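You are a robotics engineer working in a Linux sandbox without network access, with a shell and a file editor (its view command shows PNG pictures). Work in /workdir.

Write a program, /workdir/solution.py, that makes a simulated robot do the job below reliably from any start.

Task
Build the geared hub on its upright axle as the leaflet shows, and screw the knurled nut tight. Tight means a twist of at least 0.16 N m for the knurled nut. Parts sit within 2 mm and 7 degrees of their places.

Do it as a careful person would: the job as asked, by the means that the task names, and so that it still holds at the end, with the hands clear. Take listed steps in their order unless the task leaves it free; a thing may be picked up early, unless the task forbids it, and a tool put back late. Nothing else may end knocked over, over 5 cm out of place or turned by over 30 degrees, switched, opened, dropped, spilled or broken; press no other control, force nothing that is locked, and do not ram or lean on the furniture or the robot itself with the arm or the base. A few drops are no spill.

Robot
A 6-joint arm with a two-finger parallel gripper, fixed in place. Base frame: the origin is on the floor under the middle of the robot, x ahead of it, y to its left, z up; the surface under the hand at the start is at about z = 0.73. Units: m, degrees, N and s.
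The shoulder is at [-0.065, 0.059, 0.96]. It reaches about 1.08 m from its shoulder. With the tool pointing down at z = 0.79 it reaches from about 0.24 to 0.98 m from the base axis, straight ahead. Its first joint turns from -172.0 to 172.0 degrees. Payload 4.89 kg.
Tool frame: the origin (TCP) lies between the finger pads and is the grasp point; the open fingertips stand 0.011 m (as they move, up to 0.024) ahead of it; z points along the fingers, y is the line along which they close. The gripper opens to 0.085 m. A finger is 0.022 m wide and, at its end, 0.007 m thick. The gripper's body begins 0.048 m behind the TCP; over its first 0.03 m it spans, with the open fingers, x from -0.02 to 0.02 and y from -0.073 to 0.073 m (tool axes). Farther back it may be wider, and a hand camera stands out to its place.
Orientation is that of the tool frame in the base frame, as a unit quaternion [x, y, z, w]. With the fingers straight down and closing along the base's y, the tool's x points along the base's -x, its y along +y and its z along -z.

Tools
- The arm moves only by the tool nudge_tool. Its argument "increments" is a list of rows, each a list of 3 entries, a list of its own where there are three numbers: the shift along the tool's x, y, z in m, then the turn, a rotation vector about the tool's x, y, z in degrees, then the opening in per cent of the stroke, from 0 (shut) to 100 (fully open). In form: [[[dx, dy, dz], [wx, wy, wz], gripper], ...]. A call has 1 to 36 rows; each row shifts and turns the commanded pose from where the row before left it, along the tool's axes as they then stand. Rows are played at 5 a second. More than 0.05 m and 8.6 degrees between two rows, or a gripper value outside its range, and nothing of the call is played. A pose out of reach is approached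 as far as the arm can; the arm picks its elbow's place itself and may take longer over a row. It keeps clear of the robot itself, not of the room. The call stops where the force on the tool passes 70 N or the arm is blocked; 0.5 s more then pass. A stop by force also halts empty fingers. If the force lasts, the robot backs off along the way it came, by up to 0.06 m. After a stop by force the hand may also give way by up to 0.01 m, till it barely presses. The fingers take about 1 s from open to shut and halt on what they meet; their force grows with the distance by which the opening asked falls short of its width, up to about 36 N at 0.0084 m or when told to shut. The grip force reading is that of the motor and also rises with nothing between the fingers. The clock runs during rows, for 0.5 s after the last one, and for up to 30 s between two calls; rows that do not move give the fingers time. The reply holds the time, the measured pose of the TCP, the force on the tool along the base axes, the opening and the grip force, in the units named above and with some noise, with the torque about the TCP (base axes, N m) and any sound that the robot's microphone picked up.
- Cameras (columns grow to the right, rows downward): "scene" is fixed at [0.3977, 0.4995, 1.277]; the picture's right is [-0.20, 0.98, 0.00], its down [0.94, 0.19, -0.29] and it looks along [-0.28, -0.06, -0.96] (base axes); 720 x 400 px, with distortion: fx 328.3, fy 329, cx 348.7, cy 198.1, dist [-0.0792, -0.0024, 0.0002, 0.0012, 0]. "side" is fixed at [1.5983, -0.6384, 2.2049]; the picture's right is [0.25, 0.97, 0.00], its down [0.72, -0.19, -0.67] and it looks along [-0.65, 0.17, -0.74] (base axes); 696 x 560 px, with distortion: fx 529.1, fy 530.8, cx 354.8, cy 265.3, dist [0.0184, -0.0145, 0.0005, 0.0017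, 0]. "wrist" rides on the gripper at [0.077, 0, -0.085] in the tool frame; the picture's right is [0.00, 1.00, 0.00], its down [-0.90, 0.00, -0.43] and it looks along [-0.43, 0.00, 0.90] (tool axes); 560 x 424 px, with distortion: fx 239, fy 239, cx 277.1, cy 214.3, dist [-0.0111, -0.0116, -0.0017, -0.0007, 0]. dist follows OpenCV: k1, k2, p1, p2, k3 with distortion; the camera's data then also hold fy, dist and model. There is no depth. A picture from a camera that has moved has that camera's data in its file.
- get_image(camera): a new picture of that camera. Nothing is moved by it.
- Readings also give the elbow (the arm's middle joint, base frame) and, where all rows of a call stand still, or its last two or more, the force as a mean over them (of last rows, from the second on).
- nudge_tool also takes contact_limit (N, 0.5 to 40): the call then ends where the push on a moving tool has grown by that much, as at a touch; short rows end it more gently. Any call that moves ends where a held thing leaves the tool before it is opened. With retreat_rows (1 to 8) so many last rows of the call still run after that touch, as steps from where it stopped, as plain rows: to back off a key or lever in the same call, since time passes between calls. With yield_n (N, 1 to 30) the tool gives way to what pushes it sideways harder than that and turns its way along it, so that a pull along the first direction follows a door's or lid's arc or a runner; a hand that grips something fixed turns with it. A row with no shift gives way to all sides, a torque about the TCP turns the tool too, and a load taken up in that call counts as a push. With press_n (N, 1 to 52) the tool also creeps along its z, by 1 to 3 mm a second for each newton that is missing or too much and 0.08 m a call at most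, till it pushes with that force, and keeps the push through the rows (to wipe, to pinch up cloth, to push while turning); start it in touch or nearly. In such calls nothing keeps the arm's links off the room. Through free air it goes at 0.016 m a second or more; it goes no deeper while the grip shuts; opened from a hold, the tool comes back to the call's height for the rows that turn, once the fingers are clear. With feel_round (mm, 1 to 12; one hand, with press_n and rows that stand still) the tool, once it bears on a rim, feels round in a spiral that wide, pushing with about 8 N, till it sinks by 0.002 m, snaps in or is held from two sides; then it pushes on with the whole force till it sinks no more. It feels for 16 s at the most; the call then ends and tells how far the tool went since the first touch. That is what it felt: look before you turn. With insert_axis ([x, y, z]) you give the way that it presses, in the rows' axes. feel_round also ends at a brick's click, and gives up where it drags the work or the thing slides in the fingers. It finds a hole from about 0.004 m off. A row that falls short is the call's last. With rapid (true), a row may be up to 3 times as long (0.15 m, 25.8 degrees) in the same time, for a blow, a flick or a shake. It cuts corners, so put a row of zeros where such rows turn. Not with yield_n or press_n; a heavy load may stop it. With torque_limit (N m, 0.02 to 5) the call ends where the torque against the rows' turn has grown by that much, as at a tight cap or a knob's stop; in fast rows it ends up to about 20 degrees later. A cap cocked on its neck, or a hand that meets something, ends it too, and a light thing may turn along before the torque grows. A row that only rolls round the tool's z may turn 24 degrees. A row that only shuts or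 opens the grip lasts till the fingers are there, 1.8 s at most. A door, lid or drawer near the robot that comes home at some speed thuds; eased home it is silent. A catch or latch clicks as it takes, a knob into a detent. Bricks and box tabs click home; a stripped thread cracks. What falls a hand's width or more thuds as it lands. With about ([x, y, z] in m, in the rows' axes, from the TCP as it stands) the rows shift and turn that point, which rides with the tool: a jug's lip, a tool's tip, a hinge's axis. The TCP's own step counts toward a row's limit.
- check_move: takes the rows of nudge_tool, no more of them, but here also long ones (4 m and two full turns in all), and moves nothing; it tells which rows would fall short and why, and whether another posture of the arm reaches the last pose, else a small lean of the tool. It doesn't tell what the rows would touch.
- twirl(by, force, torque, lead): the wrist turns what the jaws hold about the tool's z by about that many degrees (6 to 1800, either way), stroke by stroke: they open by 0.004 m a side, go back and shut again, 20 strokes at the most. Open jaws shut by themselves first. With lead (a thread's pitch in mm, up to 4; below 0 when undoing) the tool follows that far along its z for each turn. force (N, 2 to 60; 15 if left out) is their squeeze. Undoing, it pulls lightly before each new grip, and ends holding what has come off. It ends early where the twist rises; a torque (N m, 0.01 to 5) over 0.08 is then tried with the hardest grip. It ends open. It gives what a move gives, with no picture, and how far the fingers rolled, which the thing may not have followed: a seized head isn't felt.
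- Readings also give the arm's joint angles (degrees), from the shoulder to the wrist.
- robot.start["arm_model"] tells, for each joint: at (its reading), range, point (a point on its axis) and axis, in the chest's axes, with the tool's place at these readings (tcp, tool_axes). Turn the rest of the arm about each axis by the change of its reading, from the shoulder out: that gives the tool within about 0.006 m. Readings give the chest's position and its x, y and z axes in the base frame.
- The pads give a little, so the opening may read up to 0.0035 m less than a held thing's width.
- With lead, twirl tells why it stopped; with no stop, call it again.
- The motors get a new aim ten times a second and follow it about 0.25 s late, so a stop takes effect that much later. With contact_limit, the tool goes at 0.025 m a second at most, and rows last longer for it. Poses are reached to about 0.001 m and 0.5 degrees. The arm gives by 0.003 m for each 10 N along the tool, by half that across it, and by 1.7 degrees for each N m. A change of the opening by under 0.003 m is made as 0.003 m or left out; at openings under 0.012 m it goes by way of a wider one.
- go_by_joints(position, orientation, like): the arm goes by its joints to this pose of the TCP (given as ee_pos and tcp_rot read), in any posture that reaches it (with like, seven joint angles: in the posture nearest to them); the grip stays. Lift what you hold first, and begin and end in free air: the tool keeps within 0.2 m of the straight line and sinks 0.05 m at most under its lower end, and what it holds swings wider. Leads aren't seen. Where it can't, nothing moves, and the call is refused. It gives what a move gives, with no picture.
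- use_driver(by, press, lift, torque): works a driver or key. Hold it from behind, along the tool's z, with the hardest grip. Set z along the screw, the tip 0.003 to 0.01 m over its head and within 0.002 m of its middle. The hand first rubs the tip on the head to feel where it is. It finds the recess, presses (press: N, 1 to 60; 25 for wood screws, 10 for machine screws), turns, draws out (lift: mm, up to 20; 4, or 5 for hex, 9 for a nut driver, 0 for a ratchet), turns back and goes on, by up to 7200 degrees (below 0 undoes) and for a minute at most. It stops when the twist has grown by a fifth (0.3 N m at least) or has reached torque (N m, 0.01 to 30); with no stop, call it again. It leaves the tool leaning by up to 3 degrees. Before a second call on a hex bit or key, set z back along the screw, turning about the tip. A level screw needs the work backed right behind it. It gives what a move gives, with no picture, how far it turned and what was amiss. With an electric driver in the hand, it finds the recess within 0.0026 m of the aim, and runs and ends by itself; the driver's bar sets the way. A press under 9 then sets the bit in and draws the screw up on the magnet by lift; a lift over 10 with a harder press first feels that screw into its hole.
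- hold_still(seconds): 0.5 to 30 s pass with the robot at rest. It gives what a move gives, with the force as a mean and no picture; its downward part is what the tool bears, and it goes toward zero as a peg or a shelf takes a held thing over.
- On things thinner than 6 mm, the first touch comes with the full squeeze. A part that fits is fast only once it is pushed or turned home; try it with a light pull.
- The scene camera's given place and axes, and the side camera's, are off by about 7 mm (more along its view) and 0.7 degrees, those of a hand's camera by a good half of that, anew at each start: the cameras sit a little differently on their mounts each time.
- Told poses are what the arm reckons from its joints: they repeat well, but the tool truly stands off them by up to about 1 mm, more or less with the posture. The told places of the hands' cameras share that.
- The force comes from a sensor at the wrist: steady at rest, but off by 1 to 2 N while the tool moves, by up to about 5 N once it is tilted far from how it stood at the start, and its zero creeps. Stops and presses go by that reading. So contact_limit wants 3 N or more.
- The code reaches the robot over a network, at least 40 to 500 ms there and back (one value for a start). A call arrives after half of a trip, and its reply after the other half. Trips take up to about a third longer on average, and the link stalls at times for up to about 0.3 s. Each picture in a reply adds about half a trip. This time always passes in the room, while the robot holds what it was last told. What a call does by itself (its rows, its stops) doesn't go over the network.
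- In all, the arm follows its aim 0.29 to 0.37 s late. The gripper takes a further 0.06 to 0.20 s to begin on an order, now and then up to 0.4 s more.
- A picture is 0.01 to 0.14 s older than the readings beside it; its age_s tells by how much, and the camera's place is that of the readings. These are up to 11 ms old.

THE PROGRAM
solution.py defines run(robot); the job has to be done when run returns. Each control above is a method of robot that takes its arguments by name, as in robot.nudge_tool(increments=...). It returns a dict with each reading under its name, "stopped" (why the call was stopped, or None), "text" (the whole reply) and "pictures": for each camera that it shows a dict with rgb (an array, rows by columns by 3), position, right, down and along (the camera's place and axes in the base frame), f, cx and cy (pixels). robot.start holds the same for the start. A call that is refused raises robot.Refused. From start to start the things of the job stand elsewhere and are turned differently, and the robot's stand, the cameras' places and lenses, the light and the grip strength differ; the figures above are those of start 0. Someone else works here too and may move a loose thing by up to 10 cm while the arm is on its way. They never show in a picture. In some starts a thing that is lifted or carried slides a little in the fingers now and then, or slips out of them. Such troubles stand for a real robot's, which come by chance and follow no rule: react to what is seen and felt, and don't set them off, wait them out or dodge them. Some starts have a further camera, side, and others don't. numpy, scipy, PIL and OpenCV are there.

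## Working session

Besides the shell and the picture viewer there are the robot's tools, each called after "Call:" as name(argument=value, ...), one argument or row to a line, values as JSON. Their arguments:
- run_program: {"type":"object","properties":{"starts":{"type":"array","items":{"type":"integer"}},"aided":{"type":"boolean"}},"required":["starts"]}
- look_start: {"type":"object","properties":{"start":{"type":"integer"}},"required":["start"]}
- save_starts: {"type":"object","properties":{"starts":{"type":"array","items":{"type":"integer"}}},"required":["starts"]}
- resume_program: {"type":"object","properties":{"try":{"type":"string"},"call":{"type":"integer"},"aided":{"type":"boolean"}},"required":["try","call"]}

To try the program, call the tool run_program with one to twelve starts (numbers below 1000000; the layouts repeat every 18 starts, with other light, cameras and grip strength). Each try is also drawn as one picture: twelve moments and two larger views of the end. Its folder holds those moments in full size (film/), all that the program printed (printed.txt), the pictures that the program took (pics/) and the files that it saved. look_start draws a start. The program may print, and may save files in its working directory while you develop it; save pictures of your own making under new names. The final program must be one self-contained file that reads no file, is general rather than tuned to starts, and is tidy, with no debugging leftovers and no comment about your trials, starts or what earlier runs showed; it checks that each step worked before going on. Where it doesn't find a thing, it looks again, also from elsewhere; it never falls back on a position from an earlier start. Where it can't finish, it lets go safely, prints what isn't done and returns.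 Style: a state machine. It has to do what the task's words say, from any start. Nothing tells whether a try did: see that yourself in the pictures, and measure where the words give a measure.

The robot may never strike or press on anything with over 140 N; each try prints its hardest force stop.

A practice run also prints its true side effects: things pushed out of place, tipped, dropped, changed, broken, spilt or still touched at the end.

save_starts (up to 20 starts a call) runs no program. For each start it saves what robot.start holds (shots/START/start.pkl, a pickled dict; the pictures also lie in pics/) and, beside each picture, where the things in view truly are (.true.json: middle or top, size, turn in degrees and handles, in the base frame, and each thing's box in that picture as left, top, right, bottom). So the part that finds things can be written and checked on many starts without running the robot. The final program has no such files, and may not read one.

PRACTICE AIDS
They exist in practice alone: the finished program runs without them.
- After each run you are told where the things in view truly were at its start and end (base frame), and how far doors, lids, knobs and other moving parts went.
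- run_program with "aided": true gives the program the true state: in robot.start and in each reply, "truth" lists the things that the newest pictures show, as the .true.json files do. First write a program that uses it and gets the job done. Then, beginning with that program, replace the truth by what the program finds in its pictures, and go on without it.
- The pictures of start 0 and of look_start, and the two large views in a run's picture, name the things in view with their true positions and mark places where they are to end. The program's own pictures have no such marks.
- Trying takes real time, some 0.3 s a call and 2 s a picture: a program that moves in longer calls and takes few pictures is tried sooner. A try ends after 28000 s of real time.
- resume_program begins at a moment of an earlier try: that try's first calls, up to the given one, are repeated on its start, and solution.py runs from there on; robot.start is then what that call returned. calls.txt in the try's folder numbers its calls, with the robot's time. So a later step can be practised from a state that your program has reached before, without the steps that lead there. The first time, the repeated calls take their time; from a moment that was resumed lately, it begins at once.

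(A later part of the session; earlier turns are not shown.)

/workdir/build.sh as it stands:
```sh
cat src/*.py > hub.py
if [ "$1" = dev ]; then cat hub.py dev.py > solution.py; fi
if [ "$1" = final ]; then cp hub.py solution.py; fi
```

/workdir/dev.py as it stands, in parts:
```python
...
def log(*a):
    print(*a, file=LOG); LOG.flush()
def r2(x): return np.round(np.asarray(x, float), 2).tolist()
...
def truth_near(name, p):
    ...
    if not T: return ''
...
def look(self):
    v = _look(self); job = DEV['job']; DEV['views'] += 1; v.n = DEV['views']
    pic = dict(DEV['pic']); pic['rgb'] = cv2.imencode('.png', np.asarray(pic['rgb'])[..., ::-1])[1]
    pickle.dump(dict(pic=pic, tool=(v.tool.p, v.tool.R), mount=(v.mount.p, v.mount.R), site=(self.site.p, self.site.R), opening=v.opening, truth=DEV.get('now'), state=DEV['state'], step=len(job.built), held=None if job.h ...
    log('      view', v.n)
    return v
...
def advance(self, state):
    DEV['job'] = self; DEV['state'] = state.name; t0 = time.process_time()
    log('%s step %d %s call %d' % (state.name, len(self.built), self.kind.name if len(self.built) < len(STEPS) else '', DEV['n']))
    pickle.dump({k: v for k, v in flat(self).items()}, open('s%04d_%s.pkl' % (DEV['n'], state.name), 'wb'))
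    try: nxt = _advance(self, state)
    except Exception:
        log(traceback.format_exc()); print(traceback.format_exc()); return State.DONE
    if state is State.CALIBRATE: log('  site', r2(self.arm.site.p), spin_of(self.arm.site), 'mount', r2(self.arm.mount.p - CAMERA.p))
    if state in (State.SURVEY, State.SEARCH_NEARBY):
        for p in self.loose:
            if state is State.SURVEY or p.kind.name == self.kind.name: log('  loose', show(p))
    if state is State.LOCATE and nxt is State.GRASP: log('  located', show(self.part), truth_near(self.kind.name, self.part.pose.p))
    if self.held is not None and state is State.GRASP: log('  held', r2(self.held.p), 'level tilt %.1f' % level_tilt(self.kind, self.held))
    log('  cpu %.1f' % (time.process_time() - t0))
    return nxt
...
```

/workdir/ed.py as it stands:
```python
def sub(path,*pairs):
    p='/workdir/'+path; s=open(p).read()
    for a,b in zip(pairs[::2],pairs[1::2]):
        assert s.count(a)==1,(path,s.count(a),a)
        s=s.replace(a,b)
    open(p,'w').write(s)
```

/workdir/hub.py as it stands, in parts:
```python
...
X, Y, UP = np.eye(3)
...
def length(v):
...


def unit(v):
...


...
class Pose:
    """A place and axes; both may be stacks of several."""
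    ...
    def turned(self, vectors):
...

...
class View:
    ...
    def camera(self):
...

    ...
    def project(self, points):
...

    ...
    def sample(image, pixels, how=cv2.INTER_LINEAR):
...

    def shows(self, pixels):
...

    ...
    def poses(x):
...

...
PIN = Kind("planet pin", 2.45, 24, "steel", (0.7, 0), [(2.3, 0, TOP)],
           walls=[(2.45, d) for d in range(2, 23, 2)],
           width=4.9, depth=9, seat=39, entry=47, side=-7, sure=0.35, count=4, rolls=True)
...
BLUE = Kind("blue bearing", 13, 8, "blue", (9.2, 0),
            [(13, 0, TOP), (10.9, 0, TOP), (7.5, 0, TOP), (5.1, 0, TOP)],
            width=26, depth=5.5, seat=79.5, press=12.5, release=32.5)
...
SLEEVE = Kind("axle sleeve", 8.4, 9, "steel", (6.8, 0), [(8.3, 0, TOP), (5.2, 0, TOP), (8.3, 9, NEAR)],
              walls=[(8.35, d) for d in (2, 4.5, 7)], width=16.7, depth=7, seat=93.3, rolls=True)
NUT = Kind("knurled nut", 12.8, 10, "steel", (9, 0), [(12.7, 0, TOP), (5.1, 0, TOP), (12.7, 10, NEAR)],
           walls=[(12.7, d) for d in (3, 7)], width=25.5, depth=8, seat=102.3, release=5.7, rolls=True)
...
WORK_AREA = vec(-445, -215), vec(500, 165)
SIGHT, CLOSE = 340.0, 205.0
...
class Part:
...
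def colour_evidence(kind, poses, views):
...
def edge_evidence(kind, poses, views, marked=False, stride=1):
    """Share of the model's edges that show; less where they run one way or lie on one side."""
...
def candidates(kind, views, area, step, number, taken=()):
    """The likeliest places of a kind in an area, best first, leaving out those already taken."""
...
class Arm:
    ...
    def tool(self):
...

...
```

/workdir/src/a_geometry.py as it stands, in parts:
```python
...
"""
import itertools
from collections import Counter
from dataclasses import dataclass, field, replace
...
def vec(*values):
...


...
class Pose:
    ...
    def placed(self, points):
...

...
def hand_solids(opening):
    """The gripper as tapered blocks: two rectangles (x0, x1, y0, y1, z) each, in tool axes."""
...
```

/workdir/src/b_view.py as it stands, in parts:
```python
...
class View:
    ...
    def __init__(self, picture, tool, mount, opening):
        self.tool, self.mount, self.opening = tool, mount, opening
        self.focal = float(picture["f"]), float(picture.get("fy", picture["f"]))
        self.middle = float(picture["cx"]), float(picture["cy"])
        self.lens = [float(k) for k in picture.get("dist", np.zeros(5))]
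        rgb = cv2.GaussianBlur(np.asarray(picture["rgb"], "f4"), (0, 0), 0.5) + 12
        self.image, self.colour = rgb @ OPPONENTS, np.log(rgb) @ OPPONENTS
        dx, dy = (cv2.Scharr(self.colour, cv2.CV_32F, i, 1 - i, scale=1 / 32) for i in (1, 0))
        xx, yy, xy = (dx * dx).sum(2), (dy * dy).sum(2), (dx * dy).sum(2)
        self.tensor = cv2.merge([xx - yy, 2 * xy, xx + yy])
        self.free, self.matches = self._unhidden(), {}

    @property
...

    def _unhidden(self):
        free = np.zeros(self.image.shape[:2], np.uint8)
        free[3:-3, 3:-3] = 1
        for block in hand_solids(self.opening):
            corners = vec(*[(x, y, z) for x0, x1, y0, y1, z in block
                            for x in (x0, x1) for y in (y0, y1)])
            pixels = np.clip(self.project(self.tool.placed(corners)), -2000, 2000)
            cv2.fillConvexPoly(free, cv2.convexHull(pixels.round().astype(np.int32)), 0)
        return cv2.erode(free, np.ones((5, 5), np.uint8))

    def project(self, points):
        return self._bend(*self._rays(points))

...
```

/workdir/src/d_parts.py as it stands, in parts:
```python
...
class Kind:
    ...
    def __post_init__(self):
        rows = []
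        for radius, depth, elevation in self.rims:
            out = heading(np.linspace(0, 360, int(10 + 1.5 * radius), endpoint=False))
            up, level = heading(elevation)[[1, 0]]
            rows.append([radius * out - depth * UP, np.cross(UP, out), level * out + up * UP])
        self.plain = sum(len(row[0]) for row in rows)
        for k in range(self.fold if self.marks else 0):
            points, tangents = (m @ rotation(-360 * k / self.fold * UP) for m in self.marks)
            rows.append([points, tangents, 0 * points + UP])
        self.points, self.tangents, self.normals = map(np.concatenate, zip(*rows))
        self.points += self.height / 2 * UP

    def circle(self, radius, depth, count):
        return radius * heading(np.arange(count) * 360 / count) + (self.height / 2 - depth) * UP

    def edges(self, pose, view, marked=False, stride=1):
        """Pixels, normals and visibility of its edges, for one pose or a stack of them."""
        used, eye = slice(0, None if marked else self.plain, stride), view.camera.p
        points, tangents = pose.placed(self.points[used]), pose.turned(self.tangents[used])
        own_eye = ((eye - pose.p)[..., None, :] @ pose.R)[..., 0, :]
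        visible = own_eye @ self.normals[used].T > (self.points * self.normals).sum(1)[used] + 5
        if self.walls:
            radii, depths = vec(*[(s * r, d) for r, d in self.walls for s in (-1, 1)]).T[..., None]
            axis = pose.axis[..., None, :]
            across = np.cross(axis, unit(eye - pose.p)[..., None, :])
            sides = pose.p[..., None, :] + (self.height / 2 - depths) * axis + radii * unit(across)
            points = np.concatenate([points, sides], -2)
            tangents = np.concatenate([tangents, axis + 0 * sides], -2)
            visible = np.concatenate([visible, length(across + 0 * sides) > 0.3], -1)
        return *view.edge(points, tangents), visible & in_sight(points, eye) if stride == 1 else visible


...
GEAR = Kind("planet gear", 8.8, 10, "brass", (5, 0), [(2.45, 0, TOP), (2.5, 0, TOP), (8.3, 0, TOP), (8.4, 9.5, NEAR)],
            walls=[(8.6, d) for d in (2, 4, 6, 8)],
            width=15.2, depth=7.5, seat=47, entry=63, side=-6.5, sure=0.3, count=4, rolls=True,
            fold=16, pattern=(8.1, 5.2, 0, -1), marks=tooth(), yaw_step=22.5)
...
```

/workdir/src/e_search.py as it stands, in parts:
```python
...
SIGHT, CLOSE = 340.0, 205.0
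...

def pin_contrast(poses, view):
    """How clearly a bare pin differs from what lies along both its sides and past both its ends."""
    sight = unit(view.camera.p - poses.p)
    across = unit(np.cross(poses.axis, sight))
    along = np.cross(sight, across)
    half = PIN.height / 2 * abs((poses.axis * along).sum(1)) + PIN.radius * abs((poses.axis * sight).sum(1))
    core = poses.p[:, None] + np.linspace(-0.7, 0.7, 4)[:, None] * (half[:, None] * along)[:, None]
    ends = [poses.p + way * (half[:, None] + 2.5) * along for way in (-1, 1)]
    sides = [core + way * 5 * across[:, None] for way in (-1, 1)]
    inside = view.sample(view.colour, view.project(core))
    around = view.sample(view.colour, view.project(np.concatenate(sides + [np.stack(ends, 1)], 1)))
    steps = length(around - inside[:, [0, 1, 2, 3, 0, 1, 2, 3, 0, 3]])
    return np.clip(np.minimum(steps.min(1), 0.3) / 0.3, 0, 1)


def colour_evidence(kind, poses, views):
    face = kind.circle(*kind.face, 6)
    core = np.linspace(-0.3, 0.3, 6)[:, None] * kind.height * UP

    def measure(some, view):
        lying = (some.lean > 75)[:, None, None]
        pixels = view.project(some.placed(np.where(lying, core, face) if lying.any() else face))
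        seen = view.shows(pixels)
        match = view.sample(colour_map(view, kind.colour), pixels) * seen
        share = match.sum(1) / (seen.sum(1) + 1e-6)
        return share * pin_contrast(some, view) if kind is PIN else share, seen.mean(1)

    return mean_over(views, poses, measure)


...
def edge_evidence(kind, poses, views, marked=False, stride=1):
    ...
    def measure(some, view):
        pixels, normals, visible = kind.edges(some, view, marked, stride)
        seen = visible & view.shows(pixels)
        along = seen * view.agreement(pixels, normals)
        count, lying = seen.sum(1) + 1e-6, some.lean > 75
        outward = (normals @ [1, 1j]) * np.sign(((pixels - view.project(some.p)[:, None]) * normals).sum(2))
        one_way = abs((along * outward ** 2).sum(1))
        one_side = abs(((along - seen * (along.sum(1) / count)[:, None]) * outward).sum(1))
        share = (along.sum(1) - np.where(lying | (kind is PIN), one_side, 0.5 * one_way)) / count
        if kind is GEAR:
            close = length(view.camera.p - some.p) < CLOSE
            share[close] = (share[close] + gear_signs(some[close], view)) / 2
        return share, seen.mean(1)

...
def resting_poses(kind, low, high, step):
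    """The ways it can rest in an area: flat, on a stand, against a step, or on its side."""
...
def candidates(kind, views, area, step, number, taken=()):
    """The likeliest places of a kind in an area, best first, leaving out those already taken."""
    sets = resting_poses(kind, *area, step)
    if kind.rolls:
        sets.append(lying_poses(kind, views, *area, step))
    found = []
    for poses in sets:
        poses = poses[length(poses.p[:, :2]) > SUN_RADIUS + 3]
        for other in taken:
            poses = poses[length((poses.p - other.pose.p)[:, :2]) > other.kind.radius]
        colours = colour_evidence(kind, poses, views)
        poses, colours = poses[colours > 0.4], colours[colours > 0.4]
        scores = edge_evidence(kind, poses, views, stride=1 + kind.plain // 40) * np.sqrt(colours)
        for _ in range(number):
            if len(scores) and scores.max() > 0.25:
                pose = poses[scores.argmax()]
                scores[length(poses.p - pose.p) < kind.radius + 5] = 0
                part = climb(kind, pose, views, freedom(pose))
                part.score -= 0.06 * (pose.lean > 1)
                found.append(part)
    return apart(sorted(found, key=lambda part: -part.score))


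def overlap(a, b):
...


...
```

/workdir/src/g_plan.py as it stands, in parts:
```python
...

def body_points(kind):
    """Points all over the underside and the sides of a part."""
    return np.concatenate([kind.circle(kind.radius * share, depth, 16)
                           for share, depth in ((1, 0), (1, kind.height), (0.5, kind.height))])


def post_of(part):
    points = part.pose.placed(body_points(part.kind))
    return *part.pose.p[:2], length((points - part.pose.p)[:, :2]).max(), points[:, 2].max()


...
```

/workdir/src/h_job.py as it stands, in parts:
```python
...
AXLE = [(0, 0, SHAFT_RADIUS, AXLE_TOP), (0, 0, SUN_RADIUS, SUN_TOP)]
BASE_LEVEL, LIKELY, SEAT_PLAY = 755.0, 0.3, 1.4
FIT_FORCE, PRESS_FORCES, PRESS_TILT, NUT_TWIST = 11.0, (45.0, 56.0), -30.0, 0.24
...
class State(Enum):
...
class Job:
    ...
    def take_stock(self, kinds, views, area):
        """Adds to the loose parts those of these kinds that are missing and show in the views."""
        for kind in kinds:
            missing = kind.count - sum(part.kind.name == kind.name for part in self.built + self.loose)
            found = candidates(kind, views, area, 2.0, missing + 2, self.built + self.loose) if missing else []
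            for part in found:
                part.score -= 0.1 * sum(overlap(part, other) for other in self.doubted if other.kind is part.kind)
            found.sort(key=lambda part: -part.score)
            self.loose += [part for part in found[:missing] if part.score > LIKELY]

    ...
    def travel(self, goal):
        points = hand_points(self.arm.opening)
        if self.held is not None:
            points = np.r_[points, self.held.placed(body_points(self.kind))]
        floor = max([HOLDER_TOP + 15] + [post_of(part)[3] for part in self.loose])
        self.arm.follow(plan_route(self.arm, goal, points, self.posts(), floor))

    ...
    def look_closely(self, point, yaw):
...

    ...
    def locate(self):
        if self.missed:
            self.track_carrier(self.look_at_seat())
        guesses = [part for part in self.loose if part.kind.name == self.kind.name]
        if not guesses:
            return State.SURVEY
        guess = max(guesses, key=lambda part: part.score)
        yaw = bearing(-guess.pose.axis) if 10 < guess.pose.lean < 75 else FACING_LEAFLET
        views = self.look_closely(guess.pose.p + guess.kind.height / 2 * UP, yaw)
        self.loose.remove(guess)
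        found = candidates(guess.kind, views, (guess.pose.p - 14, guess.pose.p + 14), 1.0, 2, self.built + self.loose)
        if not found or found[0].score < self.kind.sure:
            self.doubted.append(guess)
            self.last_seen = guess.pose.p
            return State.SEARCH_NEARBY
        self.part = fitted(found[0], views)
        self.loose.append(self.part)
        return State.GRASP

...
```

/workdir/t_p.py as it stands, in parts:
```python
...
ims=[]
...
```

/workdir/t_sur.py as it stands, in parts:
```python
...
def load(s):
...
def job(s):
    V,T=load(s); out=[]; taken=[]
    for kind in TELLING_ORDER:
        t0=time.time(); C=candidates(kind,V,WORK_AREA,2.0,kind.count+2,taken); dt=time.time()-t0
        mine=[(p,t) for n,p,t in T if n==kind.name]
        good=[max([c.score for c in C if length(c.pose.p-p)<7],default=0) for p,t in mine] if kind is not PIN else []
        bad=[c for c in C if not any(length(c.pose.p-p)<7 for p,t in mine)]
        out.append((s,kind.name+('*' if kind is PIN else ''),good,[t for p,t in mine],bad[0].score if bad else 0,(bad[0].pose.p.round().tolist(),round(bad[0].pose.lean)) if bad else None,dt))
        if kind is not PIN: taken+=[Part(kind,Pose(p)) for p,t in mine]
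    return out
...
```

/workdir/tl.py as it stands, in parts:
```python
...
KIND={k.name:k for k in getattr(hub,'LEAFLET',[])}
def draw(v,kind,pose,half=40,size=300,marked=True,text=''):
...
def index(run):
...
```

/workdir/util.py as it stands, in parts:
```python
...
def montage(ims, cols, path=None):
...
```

View /workdir/t.png

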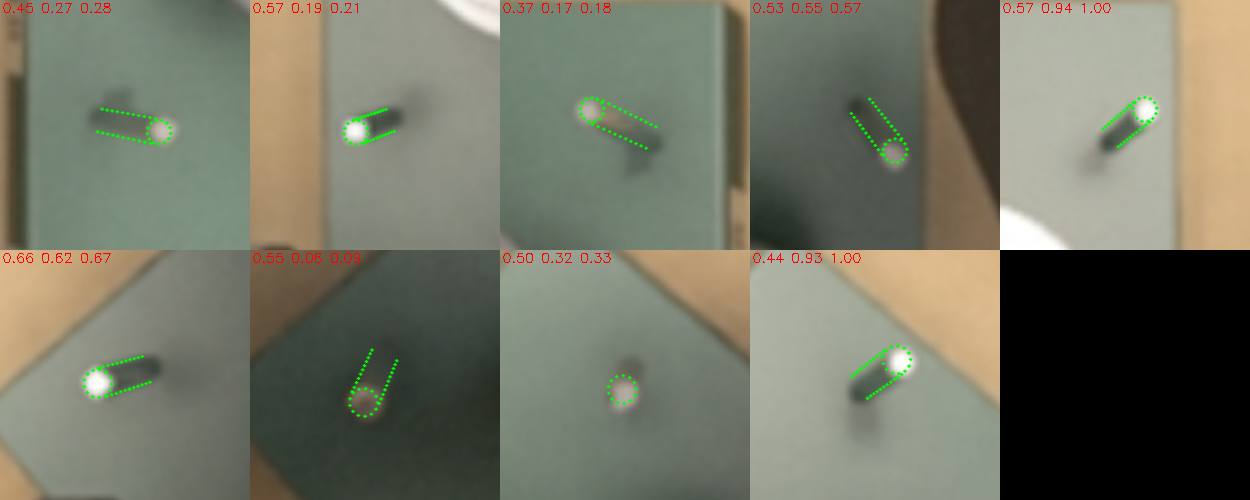

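```bash
cd /workdir && export OMP_NUM_THREADS=1 OPENBLAS_NUM_THREADS=1 && cat > e1.py <<'E'
from ed import sub
import re
s=open('src/e_search.py').read()
a=s.index('def pin_contrast'); b=s.index('def colour_evidence')
s=s[:a]+'''def pin_contrast(poses, view):
    """How clearly a lying pin, or the top of a standing one, differs from what lies all round it."""
    sight, lying = unit(view.camera.p - poses.p), (poses.lean > 75)[:, None]
    across = unit(np.cross(poses.axis, sight))
    along = np.where(lying, poses.axis, np.cross(sight, across))
    middle, half = poses.p + ~lying * PIN.height / 2 * UP, lying * (PIN.height / 2 - PIN.radius)
    core = np.stack([middle + share * half * along for share in (-1, -0.3, 0.3, 1)])
    inside, left, right, ends = (view.sample(view.colour, view.project(points)) for points in
                                 (core, core - 5 * across, core + 5 * across, core[::3] + [-5 * along, 5 * along]))
    steps = [length(left - inside).mean(0), length(right - inside).mean(0), *length(ends - inside[::3])]
    return np.minimum(np.min(steps, 0) / 0.35, 1)


'''+s[b:]
open('src/e_search.py','w').write(s)
sub('src/h_job.py',
'''            self.last_seen = guess.pose.p
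            return State.SEARCH_NEARBY
''','''            self.last_seen = guess.pose.p
            searched = self.visits[State.SEARCH_NEARBY] > 2 * self.visits[State.SURVEY] + 1
            return State.LOCATE if searched else State.SEARCH_NEARBY
''')
E
python e1.py && sh build.sh && python t_p.py | tail -2; time python t_sur.py 028_start2 021_start8 028_start13 021_start16 5 9 10 12 17 6
```

```text
survey [([44.0, -34.0, 25.0], 0, 0.57), ([22.0, -174.0, -10.0], 90, 0.45), ([-355.0, -39.0, 2.0], 90, 0.44), ([-354.0, 7.0, 2.0], 90, 0.32)] 3.8327207565307617
near [([43.0, -35.0, 25.0], 0, 0.6), ([-113.0, -31.0, 2.0], 90, 0.33), ([168.0, -34.0, 2.0], 90, 0.33), ([-130.0, 68.0, 2.0], 90, 0.31)] 0.8431999683380127
hub shell      true [0.75 0.77 0.8  0.82] false [0.   0.03 0.32] t 0.7
red bearing    true [0.79 0.8  0.88 0.91] false [0. 0. 0.] t 0.7
blue bearing   true [0.   0.   0.9  0.96] false [0. 0. 0.] t 0.4
       10 [0] [41] 0.00 None
       17 [0] [50] 0.00 None
planet cage    true [0.61 0.63 0.87 0.91] false [0.45 0.47 0.47] t 0.6
gear ring      true [0.56 0.57 0.8  0.88] false [0. 0. 0.] t 0.7
cage plate     true [0.86 0.87 0.89 0.9 ] false [0.   0.04 0.36] t 1.0
dust cover     true [0.82 0.84 0.85 0.87] false [0.42 0.49 0.51] t 1.2
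knurled nut    true [0.45 0.72 0.87 0.9 ] false [0.49 0.68 0.69] t 7.9
       028_start2 [0.45] [47] 0.43 ([223.0, -181.0, 1.0], 90)
axle sleeve    true [0.79 0.8  0.85 0.88] false [0.62 0.63 0.68] t 6.9
cross clutch   true [0.66 0.67 0.68 0.72] false [0.39 0.44 0.44] t 0.9
planet gear    true [0.   0.53 0.72 0.81] false [0.34 0.48 0.54] t 1.5
       021_start8 [0.64 0.35 0.68 0.62] [0, 90, 0, 0] 0.32 ([-34.0, -159.0, 8.0], 90)
       10 [0.   0.55 0.63 0.7 ] [0, 0, 0, 0] 0.11 ([-437.0, 2.0, -4.0], 90)
       17 [0.61 0.51 0.81 0.81] [0, 0, 0, 0] 0.54 ([-404.0, 42.0, -4.0], 90)
planet pin     true [0.44 0.51 0.56 0.65] false [0. 0. 0.] t 0.7
planet pin*    true [0. 0. 0. 0.] false [0.62 0.79 0.79] t 3.1
       028_start2 [] [0, 0, 0, 0] 0.34 ([-284.0, 111.0, 2.0], 90)
       021_start8 [] [0, 0, 0, 0] 0.40 ([-402.0, -64.0, -10.0], 90)
       028_start13 [] [0, 0, 0, 0] 0.79 ([-409.0, -4.0, -10.0], 90)
       021_start16 [] [0, 0, 0, 0] 0.79 ([-413.0, 5.0, -10.0], 90)
       5 [] [0, 0, 0, 0] 0.46 ([-430.0, -34.0, -10.0], 90)
       9 [] [0, 0, 0, 0] 0.62 ([-403.0, 50.0, -10.0], 90)
       10 [] [0, 0, 0, 0] 0.64 ([-401.0, 31.0, -10.0], 90)
       12 [] [0, 0, 0, 0] 0.63 ([-403.0, 36.0, -10.0], 90)
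       17 [] [0, 0, 0, 0] 0.48 ([-411.0, 54.0, -10.0], 90)
       6 [] [0, 0, 0, 0] 0.72 ([-417.0, 87.0, -10.0], 90)
real	2m16.413s
user	4m8.019s
sys	0m2.168s
```

```bash
cd /workdir && export OMP_NUM_THREADS=1 OPENBLAS_NUM_THREADS=1 && cat > t_n.py <<'E'
from t_sur import *
ims=[]
def pics(V,kind,part,n=3):
    q=Pose(part.pose.p[None],part.pose.R[None]); W=[v for v in V if v.shows(v.project(q.p))[0] and length(v.camera.p-part.pose.p)<SIGHT]
    print(kind.name,part.pose.p,part.pose.lean,part.score,len(W))
    for k in range(n):
        ims.append(draw(W[k],kind,part.pose,35,200,text='%s %.2f %.2f'%(kind.name[-6:],edge_evidence(kind,q,[W[k]])[0],colour_evidence(kind,q,[W[k]])[0])) if k<len(W) else np.zeros((200,200,3),'u1'))
for s in ('028_start13',10,17):
    V,T=load(s); taken=[Part(KIND[n],Pose(p)) for n,p,t in T]
    for kind in (PIN,NUT,SLEEVE):
        pics(V,kind,candidates(kind,V,WORK_AREA,2.0,2,taken)[0])
    if s!='028_start13':
        p=[p for n,p,t in T if 'blue' in n][0]; pics(V,BLUE,Part(BLUE,Pose(p)))
        print([(round(length(v.camera.p-p)),v.project(p).round().tolist()) for v in V])
cv2.imwrite('t.png',montage(ims,6))
E
python t_n.py
```

```text
planet pin [-408.6    -3.89   -9.55] 90.0 0.7931421256502167 1
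knurled nut [ 224.94 -181.11    0.75] 89.99999999999999 0.444956812724602 2
axle sleeve [ -16.96 -159.08    8.35] 89.99999999999999 0.4652682128929246 5
planet pin [-401.12   31.21   -9.55] 90.0 0.6414360426044883 1
knurled nut [-417.86  -47.21    0.75] 89.99999999999999 0.41043274242059524 2
axle sleeve [-404.08  -48.45   -3.65] 90.0 0.5023979470720126 2
blue bearing [ 356. -182.   -1.] 0.0 0.0 1
[(442, [140.0, 472.0]), (541, [147.0, 555.0]), (651, [146.0, 656.0]), (749, [145.0, 747.0]), (513, [404.0, -108.0]), (418, [415.0, -20.0]), (345, [416.0, 88.0]), (318, [415.0, 185.0])]
planet pin [-57.47 154.07  -9.55] 90.0 0.4737075397861115 2
knurled nut [-408.23   48.01    0.75] 89.99999999999999 0.6905721625204779 1
axle sleeve [-413.09   53.34   -3.65] 90.0 0.5528923266572852 1
blue bearing [  97. -180.    0.] 0.0 0.0 2
[(317, [134.0, 255.0]), (362, [136.0, 366.0]), (441, [143.0, 467.0]), (524, [151.0, 537.0]), (347, [415.0, 84.0]), (314, [415.0, 198.0]), (333, [414.0, 312.0]), (385, [413.0, 403.0])]
```

View /workdir/t.png

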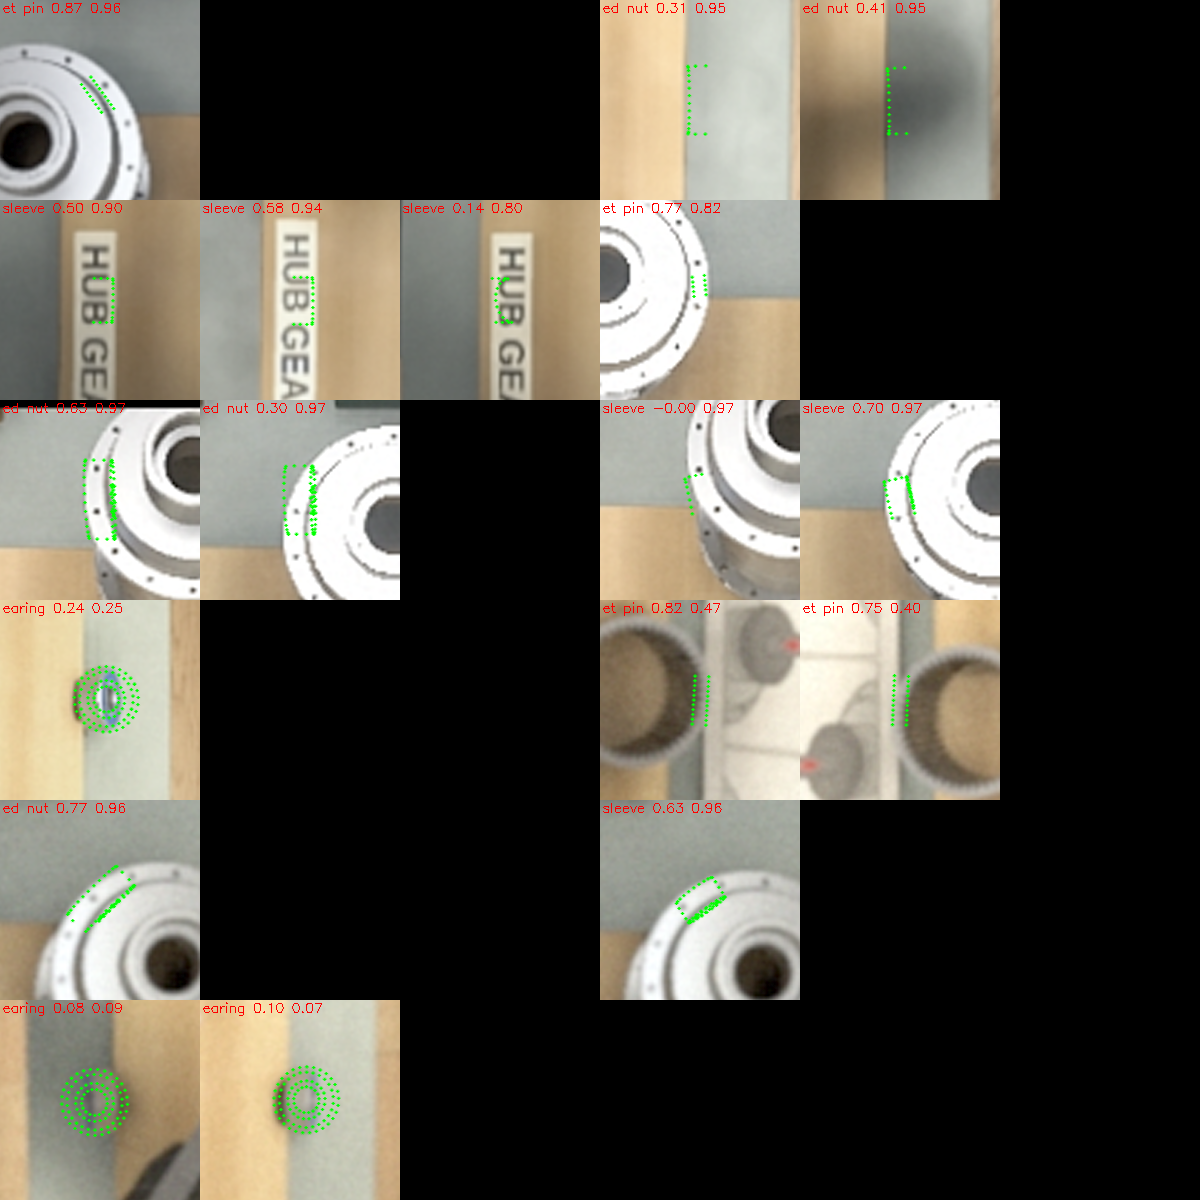

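```bash
cd /workdir && export OMP_NUM_THREADS=1 OPENBLAS_NUM_THREADS=1 && cat > e1.py <<'E'
from ed import sub
sub('src/a_geometry.py','import itertools\n','import copy\nimport itertools\n')
s=open('src/b_view.py').read()
a=s.index('    def _unhidden'); b=s.index('    def project')
s=s[:a]+'''    def hide(self, solids):
        """Takes what lies behind these solids, each given by its corners, out of the picture."""
        self.free = self.free.copy()
        for corners in solids:
            if ((corners - self.camera.p) @ self.camera.axis).max() > 0:
                pixels = np.clip(self.project(corners), -2000, 2000)
                cv2.fillConvexPoly(self.free, cv2.convexHull(pixels.round().astype(np.int32)), 0)
        self.free = cv2.erode(self.free, np.ones((5, 5), np.uint8), borderValue=0)

'''+s[b:]
s=s.replace('''        self.free, self.matches = self._unhidden(), {}
''','''        self.free, self.matches = np.ones(rgb.shape[:2], np.uint8), {}
        self.hide(tool.placed(vec(*[(x, y, z) for x0, x1, y0, y1, z in block for x in (x0, x1) for y in (y0, y1)]))
                  for block in hand_solids(opening))
''').replace("self.tool, self.mount, self.opening = tool, mount, opening","self.tool, self.mount = tool, mount")
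open('src/b_view.py','w').write(s)
sub('src/g_plan.py','''def body_points(kind):
    """Points all over the underside and the sides of a part."""
    return np.concatenate([kind.circle(kind.radius * share, depth, 16)
                           for share, depth in ((1, 0), (1, kind.height), (0.5, kind.height))])


''','')
sub('src/d_parts.py','''        self.points += self.height / 2 * UP
''','''        self.points += self.height / 2 * UP
        shape = [(self.width / 2, 0), (self.radius, self.shoulder % 99), (self.radius, self.height), (2, self.height)]
        self.body = np.concatenate([self.circle(radius, depth, 16) for radius, depth in shape])
''')
import re
for f in ('src/g_plan.py','src/h_job.py'):
    s=open(f).read()
    s=s.replace('body_points(part.kind)','part.kind.body').replace('body_points(kind)','kind.body').replace('body_points(self.kind)','self.kind.body')
    open(f,'w').write(s)
sub('src/e_search.py','''    sets = resting_poses(kind, *area, step)
''','''    views = [copy.copy(view) for view in views]
    for view in views:
        view.hide(other.pose.placed(other.kind.body) for other in taken if length(other.pose.p - view.camera.p) < SIGHT + 90)
    sets = resting_poses(kind, *area, step)
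''')
sub('src/h_job.py','''        views = self.look_closely(guess.pose.p + guess.kind.height / 2 * UP, yaw)
''','''        yaw += (0, 55, -55)[sum(overlap(guess, other) for other in self.doubted) % 3]
        views = self.look_closely(guess.pose.p + guess.kind.height / 2 * UP, yaw)
''')
sub('dev.py','opening=v.opening','opening=self.opening')
sub('t_sur.py',"taken+=[Part(kind,Pose(p)) for p,t in mine]","taken+=[max([c for c in C if length(c.pose.p-p)<7]+[Part(kind,Pose(p))],key=lambda c:c.score) for p,t in mine]")
E
python e1.py && grep -n "shoulder" src/*.py | grep -v "self.shoulder\b.*1e3" | cut -c1-170; sh build.sh && python t_p.py | tail -2; time python t_sur.py 028_start2 021_start8 028_start13 021_start16 5 9 12 6
```

```text
src/d_parts.py:40:    shoulder: float = 99.0  # depth at which it grows wider than the fingers' place
src/d_parts.py:68:        shape = [(self.width / 2, 0), (self.radius, self.shoulder % 99), (self.radius, self.height), (2, self.height)]
src/d_parts.py:96:            width=44.5, depth=6.5, seat=33, entry=57, shoulder=10, tilt=-25, side=-6,
src/d_parts.py:119:             width=33.8, depth=7, seat=29.7, entry=64, shoulder=8.5,
src/f_arm.py:55:        wrist = tool.p - HAND_LINK * tool.axis - self.shoulder
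src/f_arm.py:68:        home = (self.site.inverse() @ Pose(self.shoulder)).p
src/g_plan.py:40:    too_deep = kind.height / 2 - corners[:, 2].min() - kind.shoulder + 1
survey [([44.0, -34.0, 25.0], 0, 0.57), ([22.0, -174.0, -10.0], 90, 0.45), ([-355.0, -39.0, 2.0], 90, 0.44), ([-354.0, 7.0, 2.0], 90, 0.32)] 4.09390664100647
near [([43.0, -35.0, 25.0], 0, 0.6), ([-113.0, -31.0, 2.0], 90, 0.33), ([168.0, -34.0, 2.0], 90, 0.33), ([-130.0, 68.0, 2.0], 90, 0.31)] 0.7523655891418457
hub shell      true [0.77 0.78 0.8  0.82] false [0. 0. 0.] t 0.7
red bearing    true [0.79 0.8  0.88 0.91] false [0. 0. 0.] t 0.7
blue bearing   true [0.46 0.76 0.92 0.96] false [0. 0. 0.] t 0.4
planet cage    true [0.61 0.78 0.87 0.9 ] false [0.45 0.47 0.48] t 0.6
gear ring      true [0.55 0.56 0.8  0.88] false [0. 0. 0.] t 0.6
cage plate     true [0.86 0.86 0.89 0.9 ] false [0. 0. 0.] t 0.9
dust cover     true [0.82 0.83 0.85 0.87] false [0.45 0.49 0.51] t 1.1
knurled nut    true [0.45 0.65 0.87 0.9 ] false [0.42 0.46 0.47] t 8.4
       028_start2 [0.45] [47] 0.43 ([223.0, -181.0, 1.0], 90)
axle sleeve    true [0.79 0.81 0.85 0.88] false [0.61 0.62 0.63] t 7.9
cross clutch   true [0.67 0.68 0.69 0.72] false [0.34 0.42 0.44] t 1.3
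planet gear    true [0.35 0.6  0.73 0.8 ] false [0.19 0.33 0.34] t 1.5
       021_start8 [0.64 0.35 0.68 0.62] [0, 90, 0, 0] 0.32 ([-34.0, -159.0, 8.0], 90)
planet pin     true [0.51 0.54 0.57 0.65] false [0. 0. 0.] t 0.7
planet pin*    true [0. 0. 0. 0.] false [0.3  0.37 0.4 ] t 2.7
       028_start2 [] [0, 0, 0, 0] 0.31 ([313.0, -183.0, -10.0], 90)
       028_start13 [] [0, 0, 0, 0] 0.40 ([251.0, 144.0, -10.0], 90)
       9 [] [0, 0, 0, 0] 0.35 ([-6.0, -165.0, 2.0], 90)
       6 [] [0, 0, 0, 0] 0.35 ([118.0, 160.0, -10.0], 90)
real	1m54.587s
user	3m5.464s
sys	0m1.550s
```

```bash
cd /workdir && export OMP_NUM_THREADS=1 OPENBLAS_NUM_THREADS=1 && cat > e1.py <<'E'
from ed import sub
sub('src/d_parts.py','    shoulder: float = 99.0  # depth at which it grows wider',"    shoulder: float = 0.0   # depth at which it grows wider",'self.shoulder % 99','self.shoulder',
'''        points, tangents = pose.placed(self.points[used]), pose.turned(self.tangents[used])
''','''        if self.rolls:
            from_behind = ((eye - pose.p) * pose.axis).sum(-1) < 0
            pose = Pose(pose.p, pose.R * np.where(from_behind[..., None, None], [1, -1, -1], 1))
        points, tangents = pose.placed(self.points[used]), pose.turned(self.tangents[used])
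''')
sub('src/g_plan.py','- kind.shoulder + 1','- (kind.shoulder or np.inf) + 1')
E
python e1.py && sh build.sh && cat > t_ly.py <<'E'
from t_sur import *
def job(s):
    V,T=load(s); out=[]
    for kind in (NUT,SLEEVE,GEAR):
        taken=[Part(KIND[n],Pose(p)) for n,p,t in T if n!=kind.name]
        C=candidates(kind,V,WORK_AREA,2.0,kind.count+2,taken); mine=[(p,t) for n,p,t in T if n==kind.name]
        good=[(round(float(max([c.score for c in C if length(c.pose.p-p)<7],default=0)),2),t) for p,t in mine]
        bad=[(round(float(c.score),2),c.pose.p.round().tolist(),round(c.pose.lean)) for c in C if not any(length(c.pose.p-p)<7 for p,t in mine)][:2]
        out.append('%s %s %s false %s'%(s,kind.name,good,bad))
    return out
if __name__=='__main__': print('\n'.join(sum(Pool(2).map(job,['028_start2','021_start8',9,12],1),[])))
E
time python t_ly.py
```

```text
028_start2 knurled nut [(0.45, 47)] false [(0.32, [368.0, -181.0, 1.0], 90), (0.3, [-299.0, -181.0, 1.0], 90)]
028_start2 axle sleeve [(0.85, 0)] false [(0.34, [352.0, -180.0, -4.0], 90), (0.34, [-37.0, -161.0, 4.0], 0)]
028_start2 planet gear [(0.75, 0), (0.75, 0), (0.73, 0), (0.72, 0)] false []
021_start8 knurled nut [(0.89, 0)] false [(0.53, [172.0, -181.0, 1.0], 90), (0.46, [147.0, -181.0, 1.0], 90)]
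021_start8 axle sleeve [(0.84, 0)] false [(0.46, [151.0, -181.0, -4.0], 90), (0.44, [172.0, -181.0, -4.0], 90)]
021_start8 planet gear [(0.64, 0), (0.23, 90), (0.68, 0), (0.62, 0)] false []
9 knurled nut [(0.9, 0)] false [(0.34, [-132.0, -216.0, 1.0], 90)]
9 axle sleeve [(0.88, 0)] false [(0.38, [36.0, -157.0, 4.0], 0), (0.36, [-138.0, -188.0, -4.0], 90)]
9 planet gear [(0.8, 0), (0.79, 0), (0.56, 90), (0.73, 0)] false []
12 knurled nut [(0.74, 0)] false []
12 axle sleeve [(0.85, 0)] false [(0.41, [-13.0, -157.0, 4.0], 0), (0.38, [36.0, -157.0, 4.0], 0)]
12 planet gear [(0.77, 0), (0.79, 0), (0.43, 90), (0.66, 0)] false []
real	0m35.895s
user	1m3.323s
sys	0m0.758s
```

```bash
cd /workdir && export OMP_NUM_THREADS=1 OPENBLAS_NUM_THREADS=1 && cat > t_n.py <<'E'
from t_sur import *
ims=[]
def pics(V,kind,part,n=4):
    q=Pose(part.pose.p[None],part.pose.R[None]); W=[v for v in V if v.shows(v.project(q.p))[0] and length(v.camera.p-part.pose.p)<SIGHT]
    print(kind.name,part.pose.p,part.pose.lean,part.score,len(W))
    for k in range(n):
        ims.append(draw(W[k],kind,part.pose,22,260,marked=False,text='%s %.2f %.2f'%(kind.name[-6:],edge_evidence(kind,q,[W[k]])[0],colour_evidence(kind,q,[W[k]])[0])) if k<len(W) else np.zeros((200,200,3),'u1'))
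for s in ('021_start8',12,9):
    V,T=load(s); p=[p for n,p,t in T if t==90][0]; print(p)
    c=candidates(GEAR,V,(p-8,p+8),1.0,2); pics(V,GEAR,c[0])
    if s=='021_start8': pics(V,NUT,candidates(NUT,V,(vec(160,-190),vec(185,-170)),2.0,1)[0])
cv2.imwrite('t.png',montage(ims,4))
E
python t_n.py
```

```text
[ 160.8  -190.61   -4.38]
planet gear [ 158.91 -190.3    -4.4 ] 89.99999999999999 0.22546173590175878 4
knurled nut [ 167.65 -178.22    0.75] 89.99999999999999 0.3189522425569109 4
[ 264. -180.   -4.]
planet gear [ 264.57 -179.94   -7.  ] 0.0 0.43084782041274616 2
[  -6.26 -182.68   -4.  ]
planet gear [  -5.85 -181.59   -4.4 ] 89.99999999999999 0.5509452363876892 3
```

View /workdir/t.png

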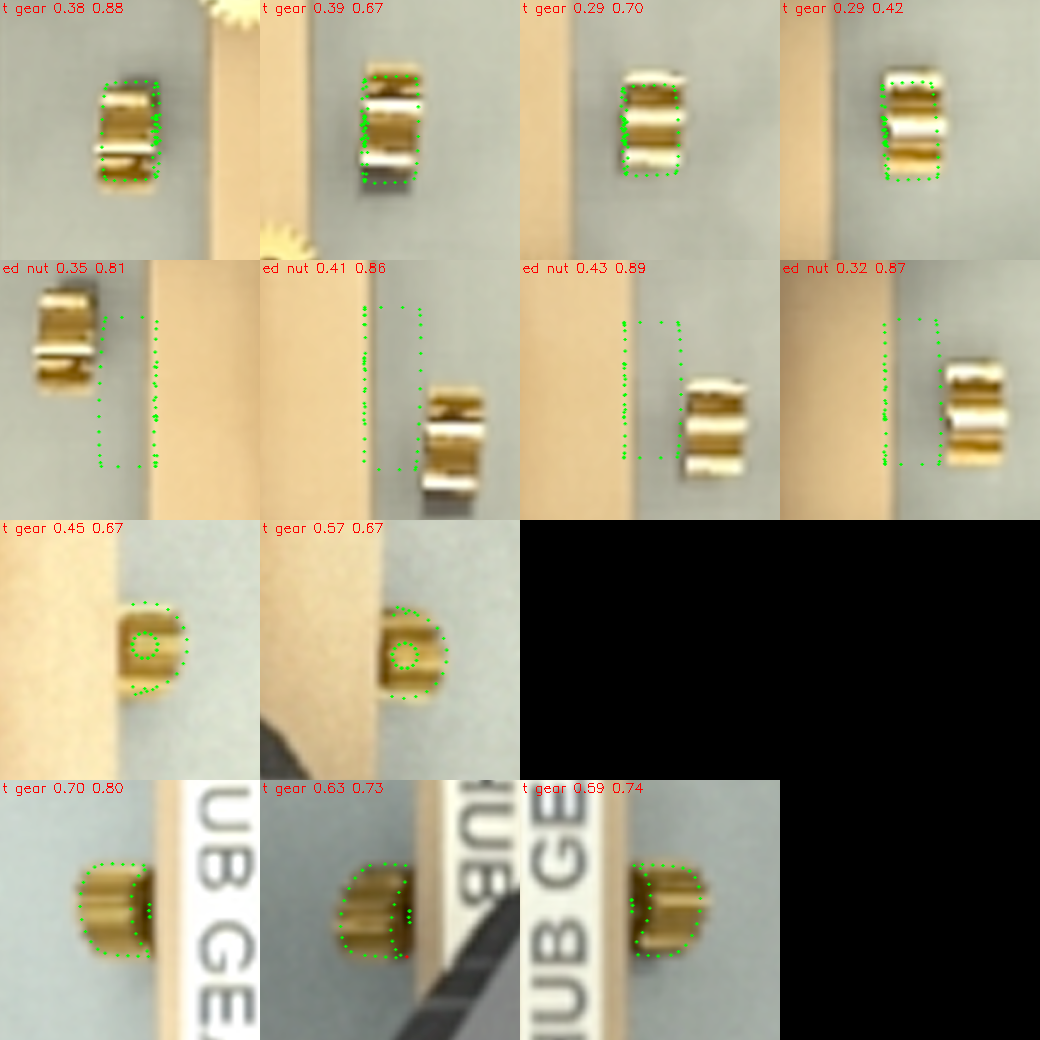

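```bash
cd /workdir && export OMP_NUM_THREADS=1 OPENBLAS_NUM_THREADS=1 && cat > e1.py <<'E'
from ed import sub
sub('src/e_search.py',
'''np.where(lying | (kind is PIN), one_side, 0.5 * one_way)) / count
''','''np.where(lying | (kind is PIN), one_side * (kind is not GEAR), 0.5 * one_way)) / count
''',
'close = length(view.camera.p - some.p) < CLOSE','close = lying | (length(view.camera.p - some.p) < CLOSE)')
E
python e1.py && sh build.sh && python t_ly.py | grep gear; cat t_gear2.py | head -30; python t_gear2.py | tail -20
```

```text
028_start2 planet gear [(0.75, 0), (0.75, 0), (0.73, 0), (0.72, 0)] false []
021_start8 planet gear [(0.64, 0), (0.38, 90), (0.68, 0), (0.62, 0)] false []
9 planet gear [(0.8, 0), (0.79, 0), (0.34, 90), (0.73, 0)] false [(0.21, [-42.0, -153.0, 8.0], 90)]
12 planet gear [(0.77, 0), (0.79, 0), (0.43, 90), (0.66, 0)] false []
from tl import *
from multiprocessing import Pool
cv2.setNumThreads(1)
def one(V,p,tilt,tag):
    out={}
    for poses in resting_poses(GEAR,p-14,p+14,1.0)+[lying_poses(GEAR,V,p-14,p+14,1.0)]:
        if not len(poses.p): continue
        sc=evidence(GEAR,poses,V); q=poses[sc.argmax()]; c=climb(GEAR,q,V,freedom(q))
        out['up' if q.lean<1 else 'lie' if q.lean>89 else 'lean']=c
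    k=max(out,key=lambda k:out[k].score-.06*(k!='up')); f=fitted(out[k],V)
    single=[climb(GEAR,f.pose,[v],vec(1,1,0,0,0,0)) for v in V]
    return tag,tilt,k,{k:round(float(c.score),2) for k,c in out.items()},(f.pose.p-p).round(1),round(f.pose.lean),'moved',length(f.pose.p-out[k].pose.p).round(1),'single',[(round(float(s.score),2),length(s.pose.p-f.pose.p).round(1).item()) for s in single]
def job(a):
    res=[]
    if isinstance(a,int):
        d=ld(f'data/{a}/items.pkl')
        for k,t in enumerate(d['items']):
            if t['name']=='planet gear':
                V=[dv(a,f'{n}{k:02d}') for n in('hi','ex','lo') if os.path.exists(f'data/{a}/{n}{k:02d}.pkl')]
                res.append(one(V,local(a,t),t['tilt'],(a,k)))
    else:
        idx=[i for i in index(a) if i[1]=='LOCATE' and 6<=i[2]<=9]
        for n,_,st in idx[::2]:
            v=rv(a,n); aim=v.tool.p+55*v.tool.axis
            T=[t for t in v.truth if t[0]=='planet gear']; t=min(T,key=lambda t:length(t[1]-aim))
            if length(t[1]-aim)<40: res.append(one([v,rv(a,n+1)],t[1],t[2],(a,n)))
    return res
if __name__=='__main__':
    R=sum(Pool(2).map(job,list(range(18))+['021_start7','021_start8','021_start2','021_start16']),[])
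    U=[r for r in R if r[1]%180==0]
up [0.28 0.66 0.74 0.79 0.83]
lie [0.14 0.22 0.28 0.32 0.38]
lean [0.   0.   0.01 0.73 0.73]
moved [0.4  0.66 0.9 ] single [0.   0.6  0.74] [0.4 0.7 2.6]
(0, 3) 36 up {'up': 0.77, 'lean': 0.8, 'lie': 0.28} [-0.2  0.2  0.1] 35 moved 3.8 single [(0.69, 0.3), (0.83, 0.2), (0.76, 1.0)]
(8, 4) 90 lie {'up': 0.19, 'lean': 0.11, 'lie': 0.47} [ 0.4  0.9 -0.1] 89 moved 0.5 single [(0.44, 1.5), (0.52, 1.0), (0.54, 0.1)]
(8, 6) 0 up {'up': 0.51, 'lie': 0.23} [0.5 0.3 0.1] 0 moved 0.8 single [(0.34, 0.9), (0.68, 0.7)]
(9, 7) 90 lie {'up': 0.21, 'lean': 0.17, 'lie': 0.49} [ 0.9 -0.  -0.3] 89 moved 0.8 single [(0.45, 0.1), (0.5, 1.8), (0.53, 0.3)]
(12, 1) 90 lie {'up': 0.2, 'lean': 0.18, 'lie': 0.47} [-0.1  0.2 -0.2] 89 moved 0.8 single [(0.45, 3.5), (0.52, 0.4), (0.51, 0.4)]
(16, 0) 0 up {'up': 0.28, 'lie': 0.14} [ -9.7 -10.1   0. ] 0 moved 0.4 single [(-0.0, 2.6), (0.75, 0.7)]
('021_start8', 71) 90 lie {'up': 0.07, 'lie': 0.54} [-0.1 -0.2 -0.1] 90 moved 0.4 single [(0.56, 0.6), (0.38, 0.7)]
('021_start8', 74) 90 lie {'up': 0.13, 'lie': 0.56} [-0.2 -0.2 -0. ] 89 moved 0.3 single [(0.59, 0.9), (0.37, 0.4)]
('021_start8', 101) 90 lie {'up': 0.17, 'lean': 0.09, 'lie': 0.56} [0.3 0.1 0. ] 90 moved 0.4 single [(0.48, 0.2), (0.63, 0.5)]
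```

```bash
cd /workdir && export OMP_NUM_THREADS=1 OPENBLAS_NUM_THREADS=1 && cat > e1.py <<'E'
from ed import sub
sub('src/h_job.py','BASE_LEVEL, LIKELY, SEAT_PLAY = 755.0, 0.3, 1.4','BASE_LEVEL, SEAT_PLAY = 755.0, 1.4','if part.score > LIKELY]','if part.score > 0.65 * kind.sure]')
sub('src/e_search.py','scores.max() > 0.25','scores.max() > 0.55 * kind.sure')
sub('dev.py',"    if state is State.CALIBRATE:","    if state is State.AFTER_DROP: log('  dropped at', r2(self.last_seen))\n    if state is State.SEARCH_NEARBY: log('  truth', truth_near(self.kind.name, self.last_seen))\n    if state is State.CALIBRATE:")
E
python e1.py && sh build.sh dev && python -c "import solution"
```

```text
(no output)
```

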